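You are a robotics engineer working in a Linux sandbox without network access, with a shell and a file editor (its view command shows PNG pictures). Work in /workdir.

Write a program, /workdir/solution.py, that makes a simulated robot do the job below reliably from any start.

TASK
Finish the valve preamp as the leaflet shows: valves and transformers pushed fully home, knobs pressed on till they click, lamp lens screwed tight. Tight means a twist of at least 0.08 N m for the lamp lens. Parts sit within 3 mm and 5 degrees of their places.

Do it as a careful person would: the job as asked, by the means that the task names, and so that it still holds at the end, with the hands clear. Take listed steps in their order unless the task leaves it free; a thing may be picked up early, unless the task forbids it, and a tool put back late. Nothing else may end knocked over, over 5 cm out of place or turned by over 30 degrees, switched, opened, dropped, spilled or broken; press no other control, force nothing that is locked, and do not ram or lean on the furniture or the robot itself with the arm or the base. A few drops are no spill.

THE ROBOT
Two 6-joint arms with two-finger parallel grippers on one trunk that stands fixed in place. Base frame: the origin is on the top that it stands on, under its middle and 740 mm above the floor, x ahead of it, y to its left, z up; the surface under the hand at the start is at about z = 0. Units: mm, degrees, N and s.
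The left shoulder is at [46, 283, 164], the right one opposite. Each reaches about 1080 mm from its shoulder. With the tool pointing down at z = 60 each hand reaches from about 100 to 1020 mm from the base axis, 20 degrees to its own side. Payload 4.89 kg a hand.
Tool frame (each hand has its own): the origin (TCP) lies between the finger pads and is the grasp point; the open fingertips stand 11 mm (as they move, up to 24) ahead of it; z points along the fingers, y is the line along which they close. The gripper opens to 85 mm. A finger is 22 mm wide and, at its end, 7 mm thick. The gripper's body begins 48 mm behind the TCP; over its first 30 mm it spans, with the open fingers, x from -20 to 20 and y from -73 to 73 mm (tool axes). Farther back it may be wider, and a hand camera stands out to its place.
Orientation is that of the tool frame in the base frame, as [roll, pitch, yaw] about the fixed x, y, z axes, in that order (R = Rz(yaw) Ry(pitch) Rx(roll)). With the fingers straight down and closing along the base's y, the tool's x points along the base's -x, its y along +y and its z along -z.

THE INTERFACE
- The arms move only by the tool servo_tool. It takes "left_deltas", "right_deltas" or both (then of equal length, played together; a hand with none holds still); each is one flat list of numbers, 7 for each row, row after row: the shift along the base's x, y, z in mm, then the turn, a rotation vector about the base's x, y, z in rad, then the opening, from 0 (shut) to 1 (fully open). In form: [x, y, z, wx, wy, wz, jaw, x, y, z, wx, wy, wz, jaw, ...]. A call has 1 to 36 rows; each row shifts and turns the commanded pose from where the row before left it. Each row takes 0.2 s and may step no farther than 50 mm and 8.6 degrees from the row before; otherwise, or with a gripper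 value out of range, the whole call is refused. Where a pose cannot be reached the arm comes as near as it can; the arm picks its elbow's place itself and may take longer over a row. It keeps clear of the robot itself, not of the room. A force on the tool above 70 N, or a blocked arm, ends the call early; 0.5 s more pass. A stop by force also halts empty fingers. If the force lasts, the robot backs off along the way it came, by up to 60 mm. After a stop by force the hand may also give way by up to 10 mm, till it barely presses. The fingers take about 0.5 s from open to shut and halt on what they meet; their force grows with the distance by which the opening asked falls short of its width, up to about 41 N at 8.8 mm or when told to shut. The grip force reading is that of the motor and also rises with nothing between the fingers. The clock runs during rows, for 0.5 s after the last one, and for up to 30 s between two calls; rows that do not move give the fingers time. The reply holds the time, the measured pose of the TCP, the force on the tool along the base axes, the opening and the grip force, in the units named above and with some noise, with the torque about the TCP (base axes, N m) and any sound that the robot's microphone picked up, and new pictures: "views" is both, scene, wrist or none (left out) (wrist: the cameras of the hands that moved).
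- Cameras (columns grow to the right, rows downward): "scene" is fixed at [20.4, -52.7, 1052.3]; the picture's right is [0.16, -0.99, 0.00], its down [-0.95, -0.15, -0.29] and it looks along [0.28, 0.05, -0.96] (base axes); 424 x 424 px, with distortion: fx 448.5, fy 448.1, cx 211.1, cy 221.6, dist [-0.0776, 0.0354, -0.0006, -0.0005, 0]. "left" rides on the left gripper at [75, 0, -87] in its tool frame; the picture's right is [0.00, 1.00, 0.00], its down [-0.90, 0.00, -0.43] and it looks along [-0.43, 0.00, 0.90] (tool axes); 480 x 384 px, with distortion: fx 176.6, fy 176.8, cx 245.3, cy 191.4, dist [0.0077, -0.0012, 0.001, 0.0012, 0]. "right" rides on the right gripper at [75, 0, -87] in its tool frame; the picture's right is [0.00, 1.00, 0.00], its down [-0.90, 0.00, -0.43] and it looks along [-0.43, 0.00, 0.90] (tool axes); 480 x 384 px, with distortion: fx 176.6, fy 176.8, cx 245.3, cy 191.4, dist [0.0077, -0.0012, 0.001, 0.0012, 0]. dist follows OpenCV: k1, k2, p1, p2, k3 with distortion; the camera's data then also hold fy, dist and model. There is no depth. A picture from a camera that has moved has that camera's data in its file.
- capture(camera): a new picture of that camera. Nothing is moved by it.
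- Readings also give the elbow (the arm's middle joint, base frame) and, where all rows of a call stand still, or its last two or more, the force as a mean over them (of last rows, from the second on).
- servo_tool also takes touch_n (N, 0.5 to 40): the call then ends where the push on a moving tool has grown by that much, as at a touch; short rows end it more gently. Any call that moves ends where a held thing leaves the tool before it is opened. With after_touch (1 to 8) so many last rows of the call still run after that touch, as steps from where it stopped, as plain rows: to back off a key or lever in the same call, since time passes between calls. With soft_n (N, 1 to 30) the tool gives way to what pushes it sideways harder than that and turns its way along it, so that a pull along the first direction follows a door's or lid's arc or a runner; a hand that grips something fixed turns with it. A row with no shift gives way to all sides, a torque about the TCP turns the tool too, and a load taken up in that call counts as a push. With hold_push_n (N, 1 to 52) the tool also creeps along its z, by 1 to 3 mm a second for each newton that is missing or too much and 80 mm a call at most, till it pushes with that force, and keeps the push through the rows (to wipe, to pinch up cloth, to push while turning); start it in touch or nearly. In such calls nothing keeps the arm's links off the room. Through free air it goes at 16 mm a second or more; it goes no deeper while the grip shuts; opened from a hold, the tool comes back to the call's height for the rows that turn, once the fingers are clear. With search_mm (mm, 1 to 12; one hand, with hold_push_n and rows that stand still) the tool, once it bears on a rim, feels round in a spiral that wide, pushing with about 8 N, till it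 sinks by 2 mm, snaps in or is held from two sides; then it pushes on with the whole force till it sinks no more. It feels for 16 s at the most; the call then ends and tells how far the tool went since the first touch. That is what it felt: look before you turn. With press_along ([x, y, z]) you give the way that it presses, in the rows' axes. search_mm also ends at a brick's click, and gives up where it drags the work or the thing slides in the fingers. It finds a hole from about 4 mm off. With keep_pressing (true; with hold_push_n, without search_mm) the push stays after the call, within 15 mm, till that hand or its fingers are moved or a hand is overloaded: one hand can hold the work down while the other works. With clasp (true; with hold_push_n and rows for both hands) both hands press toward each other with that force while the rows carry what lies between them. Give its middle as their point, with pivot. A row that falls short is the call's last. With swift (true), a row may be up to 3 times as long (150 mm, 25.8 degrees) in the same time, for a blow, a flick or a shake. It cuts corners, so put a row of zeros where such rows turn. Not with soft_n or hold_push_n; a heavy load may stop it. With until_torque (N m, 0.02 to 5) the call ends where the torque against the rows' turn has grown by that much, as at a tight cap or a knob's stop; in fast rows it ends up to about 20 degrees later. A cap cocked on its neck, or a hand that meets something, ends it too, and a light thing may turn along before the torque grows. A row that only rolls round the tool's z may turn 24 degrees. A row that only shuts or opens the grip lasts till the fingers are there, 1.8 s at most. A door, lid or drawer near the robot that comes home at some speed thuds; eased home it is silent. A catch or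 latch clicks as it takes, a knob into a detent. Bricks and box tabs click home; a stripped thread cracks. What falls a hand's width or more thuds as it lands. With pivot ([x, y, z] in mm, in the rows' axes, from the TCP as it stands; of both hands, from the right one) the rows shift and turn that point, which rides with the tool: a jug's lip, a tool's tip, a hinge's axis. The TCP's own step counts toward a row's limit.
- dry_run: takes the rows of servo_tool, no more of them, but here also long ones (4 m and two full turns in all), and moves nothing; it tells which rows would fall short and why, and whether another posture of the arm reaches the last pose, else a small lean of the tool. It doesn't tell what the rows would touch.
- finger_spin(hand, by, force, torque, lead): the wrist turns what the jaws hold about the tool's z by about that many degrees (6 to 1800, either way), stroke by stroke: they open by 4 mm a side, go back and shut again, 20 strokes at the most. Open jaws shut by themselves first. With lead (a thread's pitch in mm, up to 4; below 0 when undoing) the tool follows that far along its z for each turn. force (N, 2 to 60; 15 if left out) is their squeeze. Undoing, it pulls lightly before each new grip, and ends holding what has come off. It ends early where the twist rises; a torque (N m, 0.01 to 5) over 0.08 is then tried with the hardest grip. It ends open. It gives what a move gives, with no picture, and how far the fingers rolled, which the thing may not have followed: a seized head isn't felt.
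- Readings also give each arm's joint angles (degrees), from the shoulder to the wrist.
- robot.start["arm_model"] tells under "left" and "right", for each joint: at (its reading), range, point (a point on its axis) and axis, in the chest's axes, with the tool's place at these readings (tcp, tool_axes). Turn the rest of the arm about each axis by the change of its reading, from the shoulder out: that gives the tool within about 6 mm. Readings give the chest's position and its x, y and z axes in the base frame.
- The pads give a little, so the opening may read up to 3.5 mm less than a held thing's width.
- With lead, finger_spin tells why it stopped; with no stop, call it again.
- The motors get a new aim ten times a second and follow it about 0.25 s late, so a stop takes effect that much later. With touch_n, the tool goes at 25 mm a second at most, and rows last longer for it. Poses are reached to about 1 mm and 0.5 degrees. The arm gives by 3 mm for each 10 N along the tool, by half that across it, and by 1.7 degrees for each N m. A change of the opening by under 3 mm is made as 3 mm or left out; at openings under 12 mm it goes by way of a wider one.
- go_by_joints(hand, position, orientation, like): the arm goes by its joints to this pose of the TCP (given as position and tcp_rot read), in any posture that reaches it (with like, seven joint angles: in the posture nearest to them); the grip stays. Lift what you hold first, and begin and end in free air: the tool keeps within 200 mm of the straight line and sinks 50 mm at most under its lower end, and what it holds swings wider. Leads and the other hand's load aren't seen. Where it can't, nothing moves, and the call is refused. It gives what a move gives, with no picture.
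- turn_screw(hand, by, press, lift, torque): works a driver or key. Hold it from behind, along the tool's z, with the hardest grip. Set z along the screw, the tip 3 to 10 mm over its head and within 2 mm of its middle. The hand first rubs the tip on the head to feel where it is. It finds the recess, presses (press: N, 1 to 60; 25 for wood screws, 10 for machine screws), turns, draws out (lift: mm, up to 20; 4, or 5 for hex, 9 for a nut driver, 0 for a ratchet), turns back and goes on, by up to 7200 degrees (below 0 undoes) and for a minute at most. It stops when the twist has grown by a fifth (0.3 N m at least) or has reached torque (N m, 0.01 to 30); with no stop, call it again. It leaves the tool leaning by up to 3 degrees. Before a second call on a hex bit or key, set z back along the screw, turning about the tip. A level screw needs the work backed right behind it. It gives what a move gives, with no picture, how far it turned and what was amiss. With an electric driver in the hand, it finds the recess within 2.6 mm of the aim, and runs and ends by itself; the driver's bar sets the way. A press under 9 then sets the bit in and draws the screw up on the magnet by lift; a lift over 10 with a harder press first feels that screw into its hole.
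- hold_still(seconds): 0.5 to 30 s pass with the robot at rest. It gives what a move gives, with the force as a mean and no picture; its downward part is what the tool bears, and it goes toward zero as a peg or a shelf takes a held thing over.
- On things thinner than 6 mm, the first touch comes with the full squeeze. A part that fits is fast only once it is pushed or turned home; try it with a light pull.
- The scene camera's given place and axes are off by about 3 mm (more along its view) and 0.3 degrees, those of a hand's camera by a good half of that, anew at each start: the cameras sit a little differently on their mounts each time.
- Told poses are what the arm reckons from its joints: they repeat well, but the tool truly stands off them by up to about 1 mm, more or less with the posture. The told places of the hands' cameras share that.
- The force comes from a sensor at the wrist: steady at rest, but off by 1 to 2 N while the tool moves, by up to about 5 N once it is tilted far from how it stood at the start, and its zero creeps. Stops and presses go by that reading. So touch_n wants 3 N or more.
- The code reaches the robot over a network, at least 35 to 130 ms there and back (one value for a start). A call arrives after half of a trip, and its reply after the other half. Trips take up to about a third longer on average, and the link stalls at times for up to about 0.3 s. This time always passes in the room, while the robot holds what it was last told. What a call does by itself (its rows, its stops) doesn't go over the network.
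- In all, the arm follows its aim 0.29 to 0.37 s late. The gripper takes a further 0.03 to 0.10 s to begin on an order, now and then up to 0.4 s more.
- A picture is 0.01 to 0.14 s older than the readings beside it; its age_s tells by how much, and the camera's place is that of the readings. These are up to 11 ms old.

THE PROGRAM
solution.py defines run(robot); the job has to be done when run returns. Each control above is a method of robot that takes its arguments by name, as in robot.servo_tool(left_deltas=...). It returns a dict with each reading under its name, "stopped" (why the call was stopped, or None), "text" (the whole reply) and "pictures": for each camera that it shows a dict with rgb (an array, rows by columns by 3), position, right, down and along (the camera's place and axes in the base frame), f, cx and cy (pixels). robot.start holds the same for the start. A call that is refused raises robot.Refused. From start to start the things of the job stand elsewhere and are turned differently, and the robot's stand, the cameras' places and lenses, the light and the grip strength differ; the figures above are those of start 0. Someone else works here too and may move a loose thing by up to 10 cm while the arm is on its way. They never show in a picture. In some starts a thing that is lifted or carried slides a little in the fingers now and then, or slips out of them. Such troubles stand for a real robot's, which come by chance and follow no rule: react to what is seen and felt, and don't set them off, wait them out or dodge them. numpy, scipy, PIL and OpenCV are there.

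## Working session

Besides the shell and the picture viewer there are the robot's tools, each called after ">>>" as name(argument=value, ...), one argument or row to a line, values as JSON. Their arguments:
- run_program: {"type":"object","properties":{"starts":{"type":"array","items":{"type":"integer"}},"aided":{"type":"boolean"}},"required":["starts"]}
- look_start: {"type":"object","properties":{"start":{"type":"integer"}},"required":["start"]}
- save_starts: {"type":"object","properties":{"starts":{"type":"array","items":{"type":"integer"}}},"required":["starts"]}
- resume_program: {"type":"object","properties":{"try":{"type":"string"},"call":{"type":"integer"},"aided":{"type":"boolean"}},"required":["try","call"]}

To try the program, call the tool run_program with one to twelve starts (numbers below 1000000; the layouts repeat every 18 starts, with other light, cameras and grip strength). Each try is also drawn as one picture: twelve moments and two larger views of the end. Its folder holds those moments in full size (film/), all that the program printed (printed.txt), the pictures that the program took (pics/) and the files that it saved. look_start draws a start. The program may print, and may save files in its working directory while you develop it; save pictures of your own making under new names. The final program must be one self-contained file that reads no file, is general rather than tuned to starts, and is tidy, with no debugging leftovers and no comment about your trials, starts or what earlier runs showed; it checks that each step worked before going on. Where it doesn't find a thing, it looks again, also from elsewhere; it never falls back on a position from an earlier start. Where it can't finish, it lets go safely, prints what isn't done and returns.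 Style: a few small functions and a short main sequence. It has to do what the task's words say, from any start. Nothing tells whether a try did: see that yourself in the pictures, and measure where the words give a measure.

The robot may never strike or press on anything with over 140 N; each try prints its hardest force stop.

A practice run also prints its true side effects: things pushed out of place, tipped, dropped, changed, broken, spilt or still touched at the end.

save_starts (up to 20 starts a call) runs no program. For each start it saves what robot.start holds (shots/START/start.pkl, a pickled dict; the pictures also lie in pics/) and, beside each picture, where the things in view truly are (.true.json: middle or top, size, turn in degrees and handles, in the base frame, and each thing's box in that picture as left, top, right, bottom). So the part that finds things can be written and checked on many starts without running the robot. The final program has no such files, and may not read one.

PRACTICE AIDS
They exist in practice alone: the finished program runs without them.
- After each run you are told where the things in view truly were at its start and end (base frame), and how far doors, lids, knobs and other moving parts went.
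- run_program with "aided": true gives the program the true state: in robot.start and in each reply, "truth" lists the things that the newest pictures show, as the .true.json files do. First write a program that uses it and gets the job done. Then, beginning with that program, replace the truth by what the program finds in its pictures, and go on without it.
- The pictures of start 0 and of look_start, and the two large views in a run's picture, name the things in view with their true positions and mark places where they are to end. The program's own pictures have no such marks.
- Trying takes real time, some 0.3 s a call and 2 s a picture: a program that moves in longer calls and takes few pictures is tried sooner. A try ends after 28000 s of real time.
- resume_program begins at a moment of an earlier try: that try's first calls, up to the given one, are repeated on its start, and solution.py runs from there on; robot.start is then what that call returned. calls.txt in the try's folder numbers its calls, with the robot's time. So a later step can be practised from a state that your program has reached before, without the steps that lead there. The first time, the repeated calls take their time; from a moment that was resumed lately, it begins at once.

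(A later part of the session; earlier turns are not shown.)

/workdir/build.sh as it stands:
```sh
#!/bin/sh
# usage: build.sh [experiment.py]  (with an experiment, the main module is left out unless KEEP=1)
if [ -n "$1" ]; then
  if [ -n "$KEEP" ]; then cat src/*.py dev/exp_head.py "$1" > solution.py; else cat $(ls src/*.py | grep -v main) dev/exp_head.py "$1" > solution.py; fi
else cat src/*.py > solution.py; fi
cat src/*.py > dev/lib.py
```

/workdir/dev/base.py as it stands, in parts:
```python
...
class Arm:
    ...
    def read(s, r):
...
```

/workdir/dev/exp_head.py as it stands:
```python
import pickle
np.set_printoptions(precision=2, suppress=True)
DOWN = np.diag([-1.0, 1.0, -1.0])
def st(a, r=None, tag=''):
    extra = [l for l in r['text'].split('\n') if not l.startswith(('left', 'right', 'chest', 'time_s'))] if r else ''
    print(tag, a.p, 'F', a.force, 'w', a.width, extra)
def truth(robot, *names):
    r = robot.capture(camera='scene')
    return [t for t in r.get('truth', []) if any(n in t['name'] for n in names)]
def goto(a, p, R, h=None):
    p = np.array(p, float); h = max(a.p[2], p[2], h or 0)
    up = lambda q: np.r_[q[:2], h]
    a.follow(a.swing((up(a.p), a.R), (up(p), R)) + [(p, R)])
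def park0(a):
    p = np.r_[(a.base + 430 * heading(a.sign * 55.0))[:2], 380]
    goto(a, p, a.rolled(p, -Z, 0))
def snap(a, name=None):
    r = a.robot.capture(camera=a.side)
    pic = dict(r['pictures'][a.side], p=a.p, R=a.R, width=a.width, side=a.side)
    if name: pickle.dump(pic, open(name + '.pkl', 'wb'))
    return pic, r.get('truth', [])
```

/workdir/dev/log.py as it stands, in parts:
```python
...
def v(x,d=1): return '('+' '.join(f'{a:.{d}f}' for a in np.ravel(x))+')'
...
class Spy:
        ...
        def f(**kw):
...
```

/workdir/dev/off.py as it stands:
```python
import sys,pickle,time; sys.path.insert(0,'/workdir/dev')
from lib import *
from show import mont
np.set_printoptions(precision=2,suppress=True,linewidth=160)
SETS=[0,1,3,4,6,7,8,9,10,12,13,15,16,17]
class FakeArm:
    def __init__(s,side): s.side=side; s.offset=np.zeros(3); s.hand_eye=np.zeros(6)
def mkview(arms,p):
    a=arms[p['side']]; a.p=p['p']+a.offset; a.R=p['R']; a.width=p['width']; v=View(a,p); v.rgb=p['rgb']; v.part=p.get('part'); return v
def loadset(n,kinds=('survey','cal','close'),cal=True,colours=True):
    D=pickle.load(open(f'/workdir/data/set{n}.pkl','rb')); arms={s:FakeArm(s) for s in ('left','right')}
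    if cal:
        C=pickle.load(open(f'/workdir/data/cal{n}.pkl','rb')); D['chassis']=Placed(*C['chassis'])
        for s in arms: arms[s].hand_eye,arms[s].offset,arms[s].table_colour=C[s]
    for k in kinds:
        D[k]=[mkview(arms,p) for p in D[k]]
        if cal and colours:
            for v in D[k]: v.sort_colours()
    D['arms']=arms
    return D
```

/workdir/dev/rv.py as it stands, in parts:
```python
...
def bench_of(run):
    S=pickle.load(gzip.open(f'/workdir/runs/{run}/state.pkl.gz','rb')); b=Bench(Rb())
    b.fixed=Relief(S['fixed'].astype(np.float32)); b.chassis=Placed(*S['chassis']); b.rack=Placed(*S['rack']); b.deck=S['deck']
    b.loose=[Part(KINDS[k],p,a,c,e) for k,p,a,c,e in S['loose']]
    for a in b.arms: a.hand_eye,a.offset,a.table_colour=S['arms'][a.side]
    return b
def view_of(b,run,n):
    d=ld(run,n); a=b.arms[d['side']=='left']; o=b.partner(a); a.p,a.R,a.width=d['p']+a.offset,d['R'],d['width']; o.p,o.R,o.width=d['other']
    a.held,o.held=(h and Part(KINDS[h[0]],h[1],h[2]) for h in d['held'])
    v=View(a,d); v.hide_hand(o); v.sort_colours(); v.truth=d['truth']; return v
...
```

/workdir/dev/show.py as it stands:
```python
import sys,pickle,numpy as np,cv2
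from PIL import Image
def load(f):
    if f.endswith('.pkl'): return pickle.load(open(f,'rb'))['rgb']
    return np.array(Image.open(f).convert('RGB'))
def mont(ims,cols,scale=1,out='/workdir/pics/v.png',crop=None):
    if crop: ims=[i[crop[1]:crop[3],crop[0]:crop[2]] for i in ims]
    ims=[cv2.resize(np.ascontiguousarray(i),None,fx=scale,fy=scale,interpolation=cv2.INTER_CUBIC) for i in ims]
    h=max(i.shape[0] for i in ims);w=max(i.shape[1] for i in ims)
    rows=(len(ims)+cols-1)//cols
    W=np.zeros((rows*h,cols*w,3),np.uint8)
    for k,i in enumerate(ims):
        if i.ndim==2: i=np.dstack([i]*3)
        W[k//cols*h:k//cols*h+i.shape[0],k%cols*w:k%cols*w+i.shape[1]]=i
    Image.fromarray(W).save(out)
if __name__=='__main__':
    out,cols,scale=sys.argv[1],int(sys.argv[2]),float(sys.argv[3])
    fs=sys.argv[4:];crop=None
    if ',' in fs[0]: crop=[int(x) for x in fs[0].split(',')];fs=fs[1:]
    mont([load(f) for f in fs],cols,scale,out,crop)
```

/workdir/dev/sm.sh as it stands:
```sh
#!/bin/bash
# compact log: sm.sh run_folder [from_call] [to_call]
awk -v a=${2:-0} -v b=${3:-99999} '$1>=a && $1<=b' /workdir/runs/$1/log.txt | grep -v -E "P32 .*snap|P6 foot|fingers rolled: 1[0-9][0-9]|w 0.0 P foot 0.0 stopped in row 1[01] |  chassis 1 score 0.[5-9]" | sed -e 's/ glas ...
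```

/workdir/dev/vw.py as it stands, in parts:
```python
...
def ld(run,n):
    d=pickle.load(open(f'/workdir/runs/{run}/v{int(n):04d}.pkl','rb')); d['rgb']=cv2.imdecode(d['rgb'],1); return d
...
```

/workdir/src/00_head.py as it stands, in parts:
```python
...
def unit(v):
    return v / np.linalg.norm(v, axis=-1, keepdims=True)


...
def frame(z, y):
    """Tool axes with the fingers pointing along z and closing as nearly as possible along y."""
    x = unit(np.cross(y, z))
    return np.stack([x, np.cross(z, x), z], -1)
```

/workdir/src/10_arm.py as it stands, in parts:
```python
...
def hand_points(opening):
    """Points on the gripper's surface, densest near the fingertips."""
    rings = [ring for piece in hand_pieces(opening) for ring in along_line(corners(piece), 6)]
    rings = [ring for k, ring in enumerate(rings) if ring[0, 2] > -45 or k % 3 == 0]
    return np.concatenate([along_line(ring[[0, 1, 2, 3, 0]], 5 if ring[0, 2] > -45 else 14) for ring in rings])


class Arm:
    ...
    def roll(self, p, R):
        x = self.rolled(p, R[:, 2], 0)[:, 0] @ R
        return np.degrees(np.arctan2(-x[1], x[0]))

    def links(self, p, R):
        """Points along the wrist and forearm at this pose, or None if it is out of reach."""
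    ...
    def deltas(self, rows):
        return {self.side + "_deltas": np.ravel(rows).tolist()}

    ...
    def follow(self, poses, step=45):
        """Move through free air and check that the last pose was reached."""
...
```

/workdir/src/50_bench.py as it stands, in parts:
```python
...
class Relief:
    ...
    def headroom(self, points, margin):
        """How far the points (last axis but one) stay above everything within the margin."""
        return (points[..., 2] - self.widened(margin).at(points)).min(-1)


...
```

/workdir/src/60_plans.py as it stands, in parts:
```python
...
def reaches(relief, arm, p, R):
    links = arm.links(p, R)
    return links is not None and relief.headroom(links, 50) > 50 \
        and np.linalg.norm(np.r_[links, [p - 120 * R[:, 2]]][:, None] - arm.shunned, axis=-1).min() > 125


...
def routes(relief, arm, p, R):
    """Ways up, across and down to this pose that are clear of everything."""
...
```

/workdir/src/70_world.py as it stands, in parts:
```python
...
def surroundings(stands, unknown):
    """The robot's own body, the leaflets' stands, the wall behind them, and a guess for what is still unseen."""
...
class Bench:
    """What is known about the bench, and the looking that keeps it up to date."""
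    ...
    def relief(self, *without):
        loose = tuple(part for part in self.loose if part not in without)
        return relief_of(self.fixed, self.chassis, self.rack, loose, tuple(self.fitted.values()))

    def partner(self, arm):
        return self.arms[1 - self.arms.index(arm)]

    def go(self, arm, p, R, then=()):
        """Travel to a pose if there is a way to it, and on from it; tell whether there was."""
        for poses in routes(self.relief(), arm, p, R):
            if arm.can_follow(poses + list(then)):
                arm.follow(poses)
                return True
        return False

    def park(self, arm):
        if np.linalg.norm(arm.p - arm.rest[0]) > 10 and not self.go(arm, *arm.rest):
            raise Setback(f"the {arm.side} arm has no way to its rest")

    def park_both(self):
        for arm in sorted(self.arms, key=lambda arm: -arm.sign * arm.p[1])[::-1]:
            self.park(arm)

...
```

```bash
cd /workdir; dev/sm.sh 029_start0 640 830 | grep -v "^.\{9\}  " | head -20; echo; dev/sm.sh 029_start4 880 | head -90
```

```text
 652 1248 inspect l blue (570 -222 17) ax(-1.00 -0.07 0.03) c0.69 e0.62 moved (-0.2 -0.8 -0.3) err(-1.9 -1.0 -0.0) tilt90
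 653 1248 WAY l blue (570 -222 17) ax(-1.00 -0.07 0.03) c0.69 e0.62 room8 lean12 at34 open49 fin r
 711 1361 ===== knob first shaft real 1559 dry 8
 728 1395 inspect l knob(223 61 10)  c0.49 e0.37 moved (0.5 -0.3 0.0) err(-1.4 -1.1 0.0) tilt0
 729 1395 WAY l knob(223 61 10)  c0.49 e0.37 room8 lean0 at30 open35 fin l
 765 1462 ===== knob second shaft real 1676 dry 8
 796 1494 inspect l knob(176 71 10)  c0.30 e0.45 moved (52.7 73.7 0.0) err(0.8 -2.5 0.0) tilt0
 811 1527 inspect r knob(123 -2 10)  c0.71 e0.44 moved (67.1 68.6 0.0) err(-1.8 -0.9 0.0) tilt0
 824 1560 inspect l knob(56 -70 10)  c0.58 e0.39 moved (-67.2 -68.6 0.0) err(-1.0 -1.4 0.0) tilt0

 882 1677  HOME 
 882 1677 ===== knob second shaft real 1897 dry 1
 911 1705 inspect r knob(203 -61 10)  c0.57 e0.43 moved (-48.1 -71.5 0.0) err(0.3 0.0 0.0) tilt0
1059 1732 inspect r knob(251 8 14)  c0.37 e0.41 moved (0.2 -0.2 0.0) err(0.1 -0.7 1.0) tilt12
1198 1732 WAY r knob(251 8 14)  c0.37 e0.41 room8 lean0 at30 open35 carry
1206 1754  last look (-0.1 0.4 0.0) c0.36 e0.41 err(0.1 -0.7 1.0) tilt12
1209 1759  take r w 20.7 of 21.5 miss (0.2 -1.1 -0.3) F (0.3 0.2 1.4) held (1.0 -0.0 19.5) (0.01 -0.00 -1.00)
1213 1772    r (160.9 40.8 74.2) F (0.4 0.3 1.2) w 0.0 P foot 45.2 stopped in row 7 (right hand): the held thing left the tool
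1213 1772 !!! SETBACK the knob slipped out of the right hand 
1213 1772 RECOVER
1292 1872  chassis 24 score 0.50 ('(-0.2 0.3 0.0)', 'gap 0.5')
1292 1872 stock chassis (350.1 205.5 -0.5) 0.02 rack (369.9 -94.4 0.0) off (-0.2 1.0 -1.7) 3 lam(299 -227 10); kno(203 -60 10); kno(155 13 10)
1292 1872 ===== knob second shaft real 2215 dry 292
1322 1927 inspect l knob(203 -61 10)  c0.61 e0.36 moved (0.0 -0.6 0.0) err(-0.2 0.4 0.0) tilt0
1323 1927 WAY l knob(203 -61 10)  c0.61 e0.36 room8 lean0 at30 open35 fin l
1331 1940 !!! SETBACK the knob has moved 
1331 1940 RECOVER
1331 1940 ===== knob second shaft real 2266 dry 307
1364 1977 inspect l knob(138 -67 10)  c0.73 e0.43 moved (-17.2 -79.7 0.0) err(-0.9 0.1 0.0) tilt0
1374 1994 inspect l knob(157 12 10)  c0.43 e0.32 moved (-46.1 72.4 0.0) err(2.7 -0.2 -2.0) tilt98
1384 2011 inspect l knob(138 -67 10)  c0.45 e0.35 moved (-0.1 -0.4 0.0) err(-0.7 -0.1 0.0) tilt0
1385 2011 WAY l knob(138 -67 10)  c0.45 e0.35 room8 lean0 at30 open35 fin l
1393 2025 !!! SETBACK the knob has moved 
1393 2025 RECOVER
1393 2025 ===== knob second shaft real 2334 dry 322
1426 2063 inspect l knob(154 13 10)  c0.41 e0.32 moved (-2.8 1.4 0.0) err(-0.1 1.3 -2.0) tilt98
1427 2063 WAY l knob(154 13 10)  c0.41 e0.32 room8 lean0 at30 open35 fin l
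1435 2077  last look (1.0 4.2 0.0) c0.29 e0.24 err(-0.1 1.3 -2.0) tilt98
1441 2086 !!! SETBACK the left hand did not get the knob 
1441 2086 RECOVER
1441 2086 ===== knob second shaft real 2387 dry 337
1474 2124 inspect l knob(138 -67 10)  c0.49 e0.31 moved (0.3 0.1 0.0) err(-0.5 0.1 0.0) tilt0
1475 2124 WAY l knob(138 -67 10)  c0.49 e0.31 room8 lean0 at30 open35 fin l
1480 2133 !!! SETBACK the knob has moved 
1480 2133 RECOVER
1480 2133 ===== knob second shaft real 2436 dry 352
1513 2172 !!! SETBACK the knob is not where it was 
1513 2172 !!! SETBACK too many setbacks 
1516 2186 end real 2488
```

```bash
cd /workdir; cat dev/vw.py; cat dev/rv.py; ls runs/029_start4 | grep -E "v1(3[2-9]|4|5)" | tr '\n' ' '; dev/sm.sh 029_start2 660 | head -40; dev/sm.sh 029_start5 700 | head -30
```

```text
import sys,pickle,cv2,numpy as np
from show import mont
def ld(run,n):
    d=pickle.load(open(f'/workdir/runs/{run}/v{int(n):04d}.pkl','rb')); d['rgb']=cv2.imdecode(d['rgb'],1); return d
if __name__=='__main__':
    ims=[]
    for a in sys.argv[2:]:
        im=ld(sys.argv[1],a)['rgb']; im=np.clip(255*(im/max(60,np.percentile(im,99.5)))**.75,0,255).astype(np.uint8); ims.append(im[60:330,90:400])
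    mont(ims,4,1.3)
from off import *
from vw import ld
import gzip,glob
KINDS={k.name:k for k in KIT}
class Rb: start=pickle.load(open('/workdir/shots/0/start.pkl','rb'))
def bench_of(run):
    S=pickle.load(gzip.open(f'/workdir/runs/{run}/state.pkl.gz','rb')); b=Bench(Rb())
    b.fixed=Relief(S['fixed'].astype(np.float32)); b.chassis=Placed(*S['chassis']); b.rack=Placed(*S['rack']); b.deck=S['deck']
    b.loose=[Part(KINDS[k],p,a,c,e) for k,p,a,c,e in S['loose']]
    for a in b.arms: a.hand_eye,a.offset,a.table_colour=S['arms'][a.side]
    return b
def view_of(b,run,n):
    d=ld(run,n); a=b.arms[d['side']=='left']; o=b.partner(a); a.p,a.R,a.width=d['p']+a.offset,d['R'],d['width']; o.p,o.R,o.width=d['other']
    a.held,o.held=(h and Part(KINDS[h[0]],h[1],h[2]) for h in d['held'])
    v=View(a,d); v.hide_hand(o); v.sort_colours(); v.truth=d['truth']; return v
def numbers(run): return [int(f[-8:-4]) for f in sorted(glob.glob(f'/workdir/runs/{run}/v*.pkl'))]
v1322.pkl v1331.pkl v1357.pkl v1360.pkl v1364.pkl v1368.pkl v1371.pkl v1374.pkl v1378.pkl v1381.pkl v1384.pkl v1393.pkl v1419.pkl v1422.pkl v1426.pkl v1435.pkl v1467.pkl v1470.pkl v1474.pkl v1480.pkl v1506.pkl v1509.pkl v1513.pkl  660 1237    r (327.4 -157.1 53.0) F (-1.0 -1.0 0.6) w 21.6 P foot 0.0 stopped in row 9 (right hand): touch
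 680 1285 inspect l blue (259 -166 18) ax(-0.99 0.12 -0.06) c0.64 e0.58 moved (4.1 -1.5 0.0) err(-0.9 0.4 0.5) tilt90
 682 1285 WAY l blue (259 -166 18) ax(-0.99 0.12 -0.06) c0.64 e0.58 room8 lean19 at75 open48 carry
 690 1297  last look (0.8 0.0 0.0) c0.47 e0.58 err(-0.9 0.4 0.5) tilt90
 693 1304  take l w 34.3 of 34.1 miss (0.3 0.5 0.5) F (0.3 0.3 0.2) held (-35.4 -0.0 25.2) (0.97 0.00 -0.26)
 696 1308    l (216.9 -158.8 118.3) F (0.0 0.6 0.2) w 0.0 P foot 106.9 stopped in row 5 (left hand): the held thing left the tool
 696 1308 !!! SETBACK the blue transformer slipped out of the left hand 
 696 1308 RECOVER
 701 1308 !!! SETBACK the left arm has no way to its rest 
 701 1308 RECOVER
 706 1308 !!! SETBACK the left arm has no way to its rest 
 706 1308 RECOVER
 711 1308 !!! SETBACK the left arm has no way to its rest 
 711 1308 RECOVER
 716 1308 !!! SETBACK the left arm has no way to its rest 
 716 1308 RECOVER
 721 1308 !!! SETBACK the left arm has no way to its rest 
 721 1308 !!! SETBACK too many setbacks 
 726 1308 !!! SETBACK the left arm has no way to its rest 
 726 1308 end real 1478
9450  971 !!! SETBACK there is no way to get at a red transformer 
9450  971 RECOVER
9450  971 ===== red transformer MIC IN real 5543 dry 8949
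9450  971 !!! SETBACK the right arm has no way to its rest 
9450  971 RECOVER
9450  971 ===== red transformer MIC IN real 5544 dry 8949
9450  971 !!! SETBACK the right arm has no way to its rest 
9450  971 RECOVER
9450  971 ===== red transformer MIC IN real 5544 dry 8949
9450  971 !!! SETBACK the right arm has no way to its rest 
9450  971 RECOVER
9450  971 ===== red transformer MIC IN real 5544 dry 8949
9450  971 !!! SETBACK the right arm has no way to its rest 
9450  971 RECOVER
9450  971 ===== red transformer MIC IN real 5544 dry 8949
9450  971 !!! SETBACK the right arm has no way to its rest 
9450  971 !!! SETBACK too many setbacks 
9450  971 !!! SETBACK the right arm has no way to its rest 
9450  971 end real 5544
```

```bash
cd /workdir; dev/sm.sh 029_start5 380 700 | tail -22; cd dev; python vw.py 029_start4 1384 1393 1474 1480 1426 1435 1509 1513; ls -la /tmp/*.png | tail -3; cat show.py
```

```text
 407  701  seat l roll 1 w 25.7 err(-0.6 1.2 -0.3) tilt1
 414  719  hole at (-1.2 0.3 10.5) tool (1.2 0.3 -10.5) dips 4 (13.6 11.7 14.0 11.2)
 416  725    l (293.3 290.1 113.1) F (0.0 -0.9 7.5) w 25.7 P8 foot 48.9 
 418  731    l (293.6 289.8 103.7) F (-2.2 -0.6 11.2) w 25.7 P8 foot 39.4 
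 427  746  HOME 
 427  746 ===== metal valve GAIN B real 918 dry 41
 445  776 inspect r metal(313 -169 14) ax(1.00 -0.03 -0.04) c0.64 e0.44 moved (1.2 0.0 -1.3) err(1.6 0.3 -2.0) tilt95
 446  776 WAY r metal(313 -169 14) ax(1.00 -0.03 -0.04) c0.64 e0.44 room8 lean12 at25 open19 slide(-88 3 0)
 452  790  last look (-0.0 -0.3 0.0) c0.63 e0.36 err(1.6 0.3 -2.0) tilt95
 453  793    r (307.0 -161.0 50.7) F (-0.6 -0.3 3.7) w 18.9 P foot 0.0 stopped in row 9 (right hand): touch
 472  830 inspect r metal(227 -158 14) ax(0.99 -0.09 -0.10) c0.61 e0.44 moved (-6.1 8.4 -0.5) err(0.2 0.7 -2.5) tilt95
 474  830 WAY r metal(227 -158 14) ax(0.99 -0.09 -0.10) c0.61 e0.44 room8 lean9 at21 open46 fin l
 482  844  last look (0.3 0.1 -0.0) c0.56 e0.42 err(0.2 0.7 -2.5) tilt95
 485  850  take r w 31.6 of 31.6 miss (-0.7 -0.8 1.3) F (-1.1 0.0 1.9) held (-8.1 0.0 19.0) (-0.97 -0.00 0.26)
 498  877  take l w 25.7 of 25.4 miss (0.2 0.0 0.3) F (-0.2 2.8 1.9) held (0.1 0.0 31.3) (0.00 -0.00 -1.00)
 509  896  seat l roll 0 w 25.7 err(-0.2 1.3 0.6) tilt0
 512  905  hole at (-0.5 -0.0 11.0) tool (0.4 -0.1 -11.0) dips 2 (15.2 11.7)
 514  910    l (292.9 219.5 114.3) F (-2.5 0.4 8.1) w 25.7 P8 foot 49.5 
 516  917    l (293.1 219.8 104.5) F (-2.9 0.6 11.2) w 25.7 P8 foot 39.7 
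 527  934  HOME 
 527  934 ===== red transformer MIC IN real 1106 dry 43
 544  971 inspect r red t(81 91 16) ax(-0.89 -0.46 0.03) c0.55 e0.60 moved (0.5 0.7 -1.5) err(0.6 0.6 -1.0) tilt90
import sys,pickle,numpy as np,cv2
from PIL import Image
def load(f):
    if f.endswith('.pkl'): return pickle.load(open(f,'rb'))['rgb']
    return np.array(Image.open(f).convert('RGB'))
def mont(ims,cols,scale=1,out='/workdir/pics/v.png',crop=None):
    if crop: ims=[i[crop[1]:crop[3],crop[0]:crop[2]] for i in ims]
    ims=[cv2.resize(np.ascontiguousarray(i),None,fx=scale,fy=scale,interpolation=cv2.INTER_CUBIC) for i in ims]
    h=max(i.shape[0] for i in ims);w=max(i.shape[1] for i in ims)
    rows=(len(ims)+cols-1)//cols
    W=np.zeros((rows*h,cols*w,3),np.uint8)
    for k,i in enumerate(ims):
        if i.ndim==2: i=np.dstack([i]*3)
        W[k//cols*h:k//cols*h+i.shape[0],k%cols*w:k%cols*w+i.shape[1]]=i
    Image.fromarray(W).save(out)
if __name__=='__main__':
    out,cols,scale=sys.argv[1],int(sys.argv[2]),float(sys.argv[3])
    fs=sys.argv[4:];crop=None
    if ',' in fs[0]: crop=[int(x) for x in fs[0].split(',')];fs=fs[1:]
    mont([load(f) for f in fs],cols,scale,out,crop)ls: cannot access '/tmp/*.png': No such file or directory
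```

View /workdir/pics/v.png

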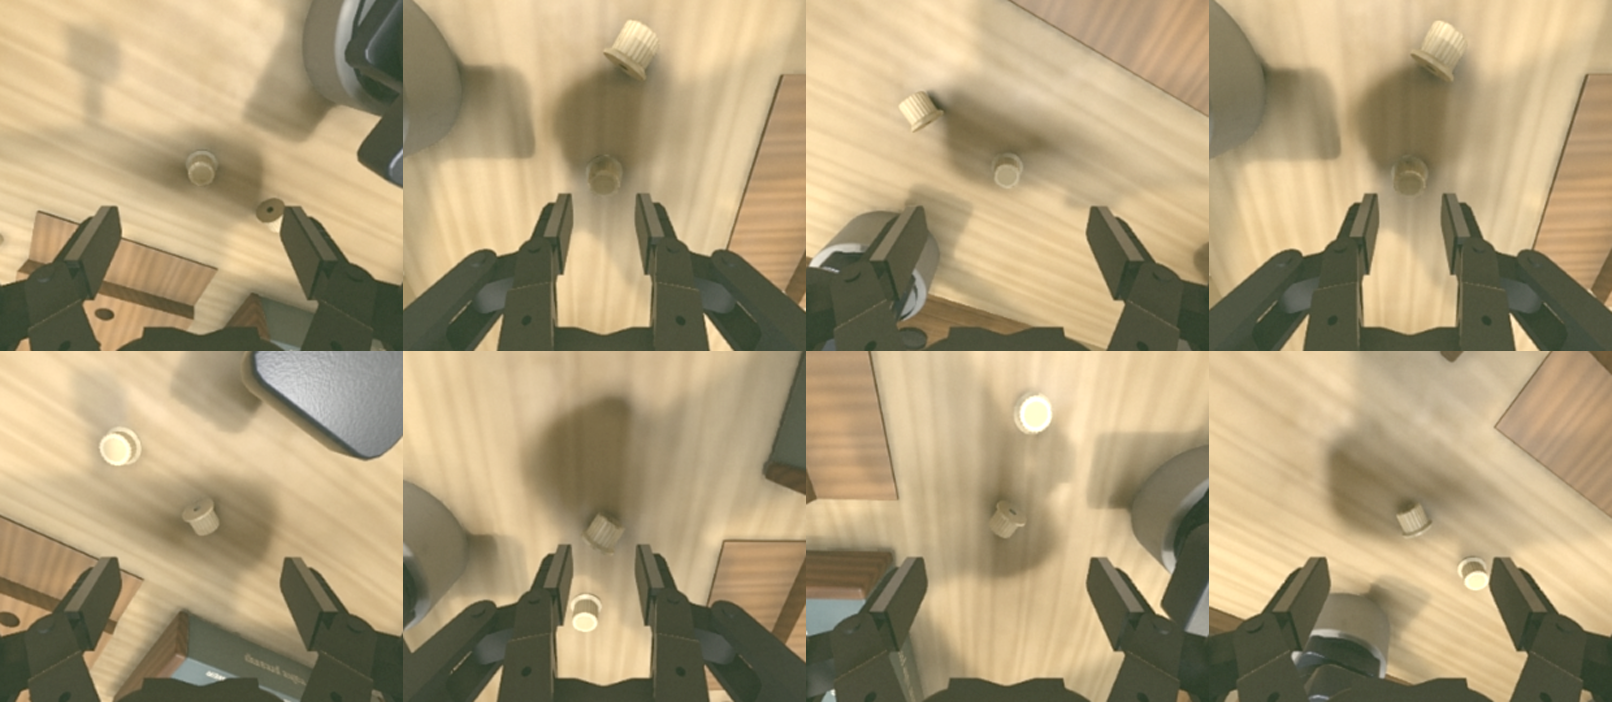

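```bash
cd /workdir/dev; cat > t_stuck.py <<'E'
from rv import *
import lib
run,n=sys.argv[1],int(sys.argv[2])
b=bench_of(run); v=view_of(b,run,n); a=v.arm
tr=[t for t in v.truth]
print(a.side,a.p,a.R[:,2],a.roll(a.p,a.R),'other',b.partner(a).p)
rel=b.relief()
print('reaches',reaches(rel,a,a.p,a.R), 'links',a.links(a.p,a.R) is not None)
for h in range(60,460,40):
    p=np.r_[a.p[:2],h]; l=a.links(p,a.R); pts=hand_points(round(a.width))
    print(h,l is not None and (round(rel.headroom(l,50)),round(np.linalg.norm(np.r_[l,[p-120*a.R[:,2]]][:,None]-a.shunned,axis=-1).min())),[round(rel.headroom(p+pts@a.R.T,m)) for m in (20,8)])
print([len(r) for r in routes(rel,a,*a.rest)])
E
OMP_NUM_THREADS=1 python t_stuck.py 029_start5 544; sed -n 535,550p ../runs/029_start5/calls.txt;  sed -n 690,705p ../runs/029_start2/calls.txt
```

```text
right [ 78.5  95.6 100. ] [ 0.  0. -1.] 149.94436861445345 other [342.31 702.82 300.38]
reaches True links True
60 (202, 239) [12, 49]
100 (242, 229) [52, 89]
140 (282, 218) [92, 129]
180 (322, 208) [132, 169]
220 (360, 197) [172, 209]
260 (373, 186) [212, 249]
300 (385, 176) [252, 289]
340 (397, 173) [292, 329]
380 (399, 180) [332, 369]
420 (399, 176) [372, 409]
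[26, 31, 28, 26, 31]
535 944.6 s dry_run
536 951.4 s servo_tool
537 951.4 s capture
538 951.6 s dry_run
539 957.0 s servo_tool
540 957.0 s capture
541 957.5 s dry_run
542 965.4 s servo_tool
543 971.9 s servo_tool
544 971.9 s capture
545 976.8 s dry_run
546 976.9 s dry_run
547 977.0 s dry_run
548 977.1 s dry_run
549 977.1 s dry_run
550 977.2 s dry_run
690 1297.8 s capture
691 1301.4 s servo_tool
692 1303.2 s servo_tool
693 1304.3 s servo_tool
694 1306.6 s servo_tool
695 1307.0 s dry_run
696 1308.5 s servo_tool
697 1308.5 s dry_run
698 1308.6 s dry_run
699 1308.7 s dry_run
700 1308.8 s dry_run
701 1308.8 s dry_run
702 1308.9 s dry_run
703 1309.0 s dry_run
704 1309.1 s dry_run
705 1309.2 s dry_run
```

```bash
cd /workdir/dev; python - <<'E'
from vw import ld
import numpy as np
for r,n in (('029_start5',540),('029_start5',544),('029_start2',690)):
    d=ld(r,n); print(d['side'],d['p'].tolist(),d['R'].round(4).tolist())
E
cat > e9.py <<'E'
def run(robot):
    import sys
    b=Bench(robot); out=open('log.txt','w'); b.fixed=surroundings([],0); b.park_both()
    def say(*a): print(*a,file=out,flush=True)
    for side,p,R in POSES:
        a=b.arms[side=='left']; p=np.array(p); R=frame(unit(np.array(R)[:,2]),np.array(R)[:,1]); b.park(b.partner(a)) if side=='left' else 0
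        say(side,p,'go',b.go(a,p,R),a.p,robot.hold_still(seconds=.5)[side+'_joint angles'])
        for poses in routes(b.relief(),a,*a.rest):
            rows=a.rows(poses[::-1][::len(poses)//25+1][::-1],1000,90)
            say(len(rows),robot.dry_run(**a.deltas(rows))['text'][:700])
        if side=='right' and p[1]>90: return
E
python - <<'E'
from vw import ld
P=[(d['side'],d['p'].tolist(),d['R'].round(4).tolist()) for d in (ld('029_start2',690),ld('029_start5',540),ld('029_start5',544))]
P[0]=('left',[216.9,-158.8,118.3],P[0][2])
s=open('e9.py').read().replace("        if side=='right' and p[1]>90: return","        if side=='left':\n            a.follow(next(routes(b.relief(),a,*a.rest)))")
open('e9.py','w').write('POSES=%r\n'%P+s)
E
cd ..; ./build.sh dev/e9.py
```

```text
right [84.7, 94.2, 100.3] [[0.742, 0.6704, -0.0026], [0.6704, -0.742, -0.0023], [-0.0035, 0.0, -1.0]]
right [78.5, 95.6, 100.0] [[-0.225, 0.9744, 0.0017], [0.9744, 0.225, 0.0004], [0.0, 0.0017, -1.0]]
left [204.6, -159.2, 72.9] [[-0.9405, 0.119, 0.3182], [0.1122, 0.9929, -0.0397], [-0.3206, -0.0017, -0.9472]]
```

>>> run_program(
  starts=[5],
  aided=true,
)

```text
start 5: the program ran to its end; ended at 27 s after 31 calls; force stops 0; side effects: none; picture: runs/030_start5/film.png
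truly, at the start (base frame, mm): tall glass valve middle [415.0, -45.0, 62.0], turned -90.0 degrees; short glass valve middle [215.0, -176.0, 16.0], turned -44.0 degrees; short glass valve middle [73.0, -78.0, 16.0], turned 164.0 degrees; transformer module middle [80.0, 90.0, 17.0], turned -153.0 degrees; metal valve middle [311.0, -169.0, 16.0], turned -84.0 degrees; metal valve middle [125.0, -179.0, 16.0], turned 55.0 degrees; transformer module middle [382.0, -166.0, 17.0], turned -174.0 degrees; control knob middle [64.0, 168.0, 10.0], turned -75.0 degrees; control knob middle [495.0, -127.0, 10.0], turned -120.0 degrees; control knob middle [225.0, 15.0, 14.0], turned -173.0 degrees; lamp lens middle [114.0, -2.0, 10.0], turned 39.0 degrees; leaflet middle [583.0, 140.0, 133.0], turned -90.0 degrees; leaflet middle [584.0, -450.0, 133.0], turned -90.0 degrees; felt block middle [420.0, -315.0, 13.0], turned -90.0 degrees; tweeter middle [420.0, -225.0, 12.0], turned -90.0 degrees; crossover board middle [330.0, -315.0, 14.0], turned -90.0 degrees
truly, at the end (base frame, mm): tall glass valve middle [415.0, -45.0, 62.0], turned -90.0 degrees; short glass valve middle [215.0, -176.0, 16.0], turned -44.0 degrees; short glass valve middle [73.0, -78.0, 16.0], turned 164.0 degrees; transformer module middle [155.0, 73.0, 18.0], turned -128.0 degrees; metal valve middle [125.0, -179.0, 16.0], turned 55.0 degrees; transformer module middle [382.0, -166.0, 17.0], turned -174.0 degrees; control knob middle [64.0, 168.0, 10.0], turned -75.0 degrees; control knob middle [495.0, -127.0, 10.0], turned -120.0 degrees; control knob middle [225.0, 15.0, 14.0], turned -173.0 degrees; lamp lens middle [114.0, -2.0, 10.0], turned 39.0 degrees; preamp chassis middle [300.0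, 255.0, 52.0], turned -90.0 degrees; valve rack middle [320.0, -45.0, 10.0], turned -90.0 degrees; yellow band t-shirt middle [528.0, 695.0, 35.0], its own corners (two of the hem, then the upper outer ends) [[609.0, 690.0, 2.0], [533.0, 672.0, 1.0], [512.0, 793.0, 1.0], [589.0, 622.0, 3.0]], the middle of its top edge [436.0, 748.0, 2.0], 17% lying open; woofer middle [330.0, -225.0, 19.0], turned -90.0 degrees; thumb nut middle [200.0, -295.0, 7.0], turned 90.0 degrees
```

```bash
cd /workdir; cat runs/030_start5/log.txt
```

```text
left [ 216.9 -158.8  118.3] go False [342.7 702.2 299.9] [-64.7, -15.7, 0.0, 110.3, 94.6, 89.8, -0.3]
7 every row is in reach
24 every row is in reach
18 every row is in reach
7 every row is in reach
24 every row is in reach
right [ 84.7  94.2 100.3] go True [ 84.7  93.7 100.2] [72.0, 11.6, 0.0, 115.7, 127.0, 89.7, -149.9]
13 every row is in reach
16 every row is in reach
14 every row is in reach
13 every row is in reach
16 every row is in reach
right [ 78.5  95.6 100. ] go False [ 84.7  93.7 100.2] [72.0, 11.7, 0.0, 115.7, 127.0, 89.7, -149.9]
13 every row is in reach
16 every row is in reach
14 every row is in reach
13 every row is in reach
16 every row is in reach
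```

```bash
cd /workdir/dev; python - <<'E'
s=open('e9.py').read().split('\n')[0]
open('e9.py','w').write(s+'''
def run(robot):
    b=Bench(robot); out=open('log.txt','w'); b.fixed=surroundings([],0); b.park_both()
    def say(*a): print(*a,file=out,flush=True)
    def dry(a,poses):
        rows=a.rows(poses[::-1][::len(poses)//25+1][::-1],1000,90)
        say(len(rows),robot.dry_run(**a.deltas(rows))['text'][:900])
    for side,p,R in POSES[::2]:
        a=b.arms[side=='left']; p=np.array(p); R=frame(unit(np.array(R)[:,2]),np.array(R)[:,1])
        rs=list(routes(b.relief(),a,p,R)); say(side,len(rs))
        for poses in rs[:2]: dry(a,poses)
        try: a.follow(rs[0])
        except Setback as e: say(e)
        r=robot.hold_still(seconds=.5); say('at',a.p,r[side+'_joint angles'],r[side+'_elbow'])
        rs=list(routes(b.relief(),a,*a.rest))
        for poses in rs[:2]: dry(a,poses)
        try: a.follow(rs[0])
        except Setback as e: say(e)
''')
E
cd ..; ./build.sh dev/e9.py
```

```text
(no output)
```

>>> run_program(
  starts=[5],
  aided=true,
)

```text
start 5: the program crashed; ended at 29 s after 13 calls; force stops 0; side effects: none; picture: runs/031_start5/film.png
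truly, at the start (base frame, mm): tall glass valve middle [415.0, -45.0, 62.0], turned -90.0 degrees; short glass valve middle [215.0, -176.0, 16.0], turned -44.0 degrees; short glass valve middle [73.0, -78.0, 16.0], turned 164.0 degrees; transformer module middle [80.0, 90.0, 17.0], turned -153.0 degrees; metal valve middle [311.0, -169.0, 16.0], turned -84.0 degrees; metal valve middle [125.0, -179.0, 16.0], turned 55.0 degrees; transformer module middle [382.0, -166.0, 17.0], turned -174.0 degrees; control knob middle [64.0, 168.0, 10.0], turned -75.0 degrees; control knob middle [495.0, -127.0, 10.0], turned -120.0 degrees; control knob middle [225.0, 15.0, 14.0], turned -173.0 degrees; lamp lens middle [114.0, -2.0, 10.0], turned 39.0 degrees; leaflet middle [583.0, 140.0, 133.0], turned -90.0 degrees; leaflet middle [584.0, -450.0, 133.0], turned -90.0 degrees; felt block middle [420.0, -315.0, 13.0], turned -90.0 degrees; tweeter middle [420.0, -225.0, 12.0], turned -90.0 degrees; crossover board middle [330.0, -315.0, 14.0], turned -90.0 degrees
truly, at the end (base frame, mm): tall glass valve middle [415.0, -45.0, 62.0], turned -90.0 degrees; short glass valve middle [215.0, -176.0, 16.0], turned -44.0 degrees; short glass valve middle [73.0, -78.0, 16.0], turned 164.0 degrees; transformer module middle [80.0, 90.0, 17.0], turned -153.0 degrees; metal valve middle [311.0, -169.0, 16.0], turned -84.0 degrees; metal valve middle [125.0, -179.0, 16.0], turned 55.0 degrees; transformer module middle [382.0, -166.0, 17.0], turned -174.0 degrees; control knob middle [64.0, 168.0, 10.0], turned -75.0 degrees; control knob middle [495.0, -127.0, 10.0], turned -120.0 degrees; control knob middle [225.0, 15.0, 14.0], turned -173.0 degrees; lamp lens middle [114.0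, -2.0, 10.0], turned 39.0 degrees; leaflet middle [584.0, -450.0, 133.0], turned -90.0 degrees; speaker cabinet middle [291.0, -450.0, 50.0], turned -90.0 degrees; yellow band t-shirt middle [528.0, 695.0, 35.0], its own corners (two of the hem, then the upper outer ends) [[609.0, 690.0, 2.0], [533.0, 672.0, 1.0], [512.0, 793.0, 1.0], [589.0, 622.0, 3.0]], the middle of its top edge [436.0, 748.0, 2.0], 17% lying open; baffle board middle [340.0, -620.0, 27.0], turned -90.0 degrees; felt block middle [420.0, -315.0, 13.0], turned -90.0 degrees
Traceback (most recent call last):
  File "solution.py", line 1587, in run
    try: a.follow(rs[0])
                  ~~^^^
IndexError: list index out of range
```

```bash
cd /workdir; cat runs/031_start5/log.txt; cat dev/e6.py | head -3; ls runs/*/dry.pkl
```

```text
left 5
16 left hand would fall short: row 15, 16 (row 15: the arm would meet the other arm; short by 6.0 mm and 0.0 degrees; another posture of the arm reaches the last pose)
17 left hand would fall short: row 16, 17 (row 16: the arm would meet the other arm; short by 5.0 mm and 0.0 degrees; another posture of the arm reaches the last pose)
the left arm fell short
at [ 221.1 -156.7  300.2] [68.1, 10.1, 0.0, 89.8, 108.7, 106.5, 60.3] [81.0, 348.1, 582.0]
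16 every row is in reach
17 every row is in reach
right 0
def run(robot):
    b=Bench(robot); b.park_both(); out=[]; rnd=np.random.default_rng(0); rel=Relief().plus(ROBOT_TOPS)
    for a in b.arms:
runs/026_start0/dry.pkl
```

```bash
cd /workdir/dev; python - <<'E'
import re,glob,numpy as np
from vw import ld,mont
ims=[]
for r in ('029_start0','029_start1','029_start3','027_start9'):
    ns=[int(l.split()[0]) for l in open(f'../runs/{r}/log.txt') if 'inspect' in l and 'knob' in l][:2]
    al=sorted(int(f[-8:-4]) for f in glob.glob(f'../runs/{r}/v*.pkl'))
    for n in ns:
        k=al.index(n)
        for m in al[k-1:k+1]:
            im=ld(r,m)['rgb']; im=np.clip(255*(im/max(60,np.percentile(im,99.5)))**.75,0,255).astype(np.uint8); ims.append(im[20:300,60:430])
mont(ims,4,1.0)
E
```

```text
(no output)
```

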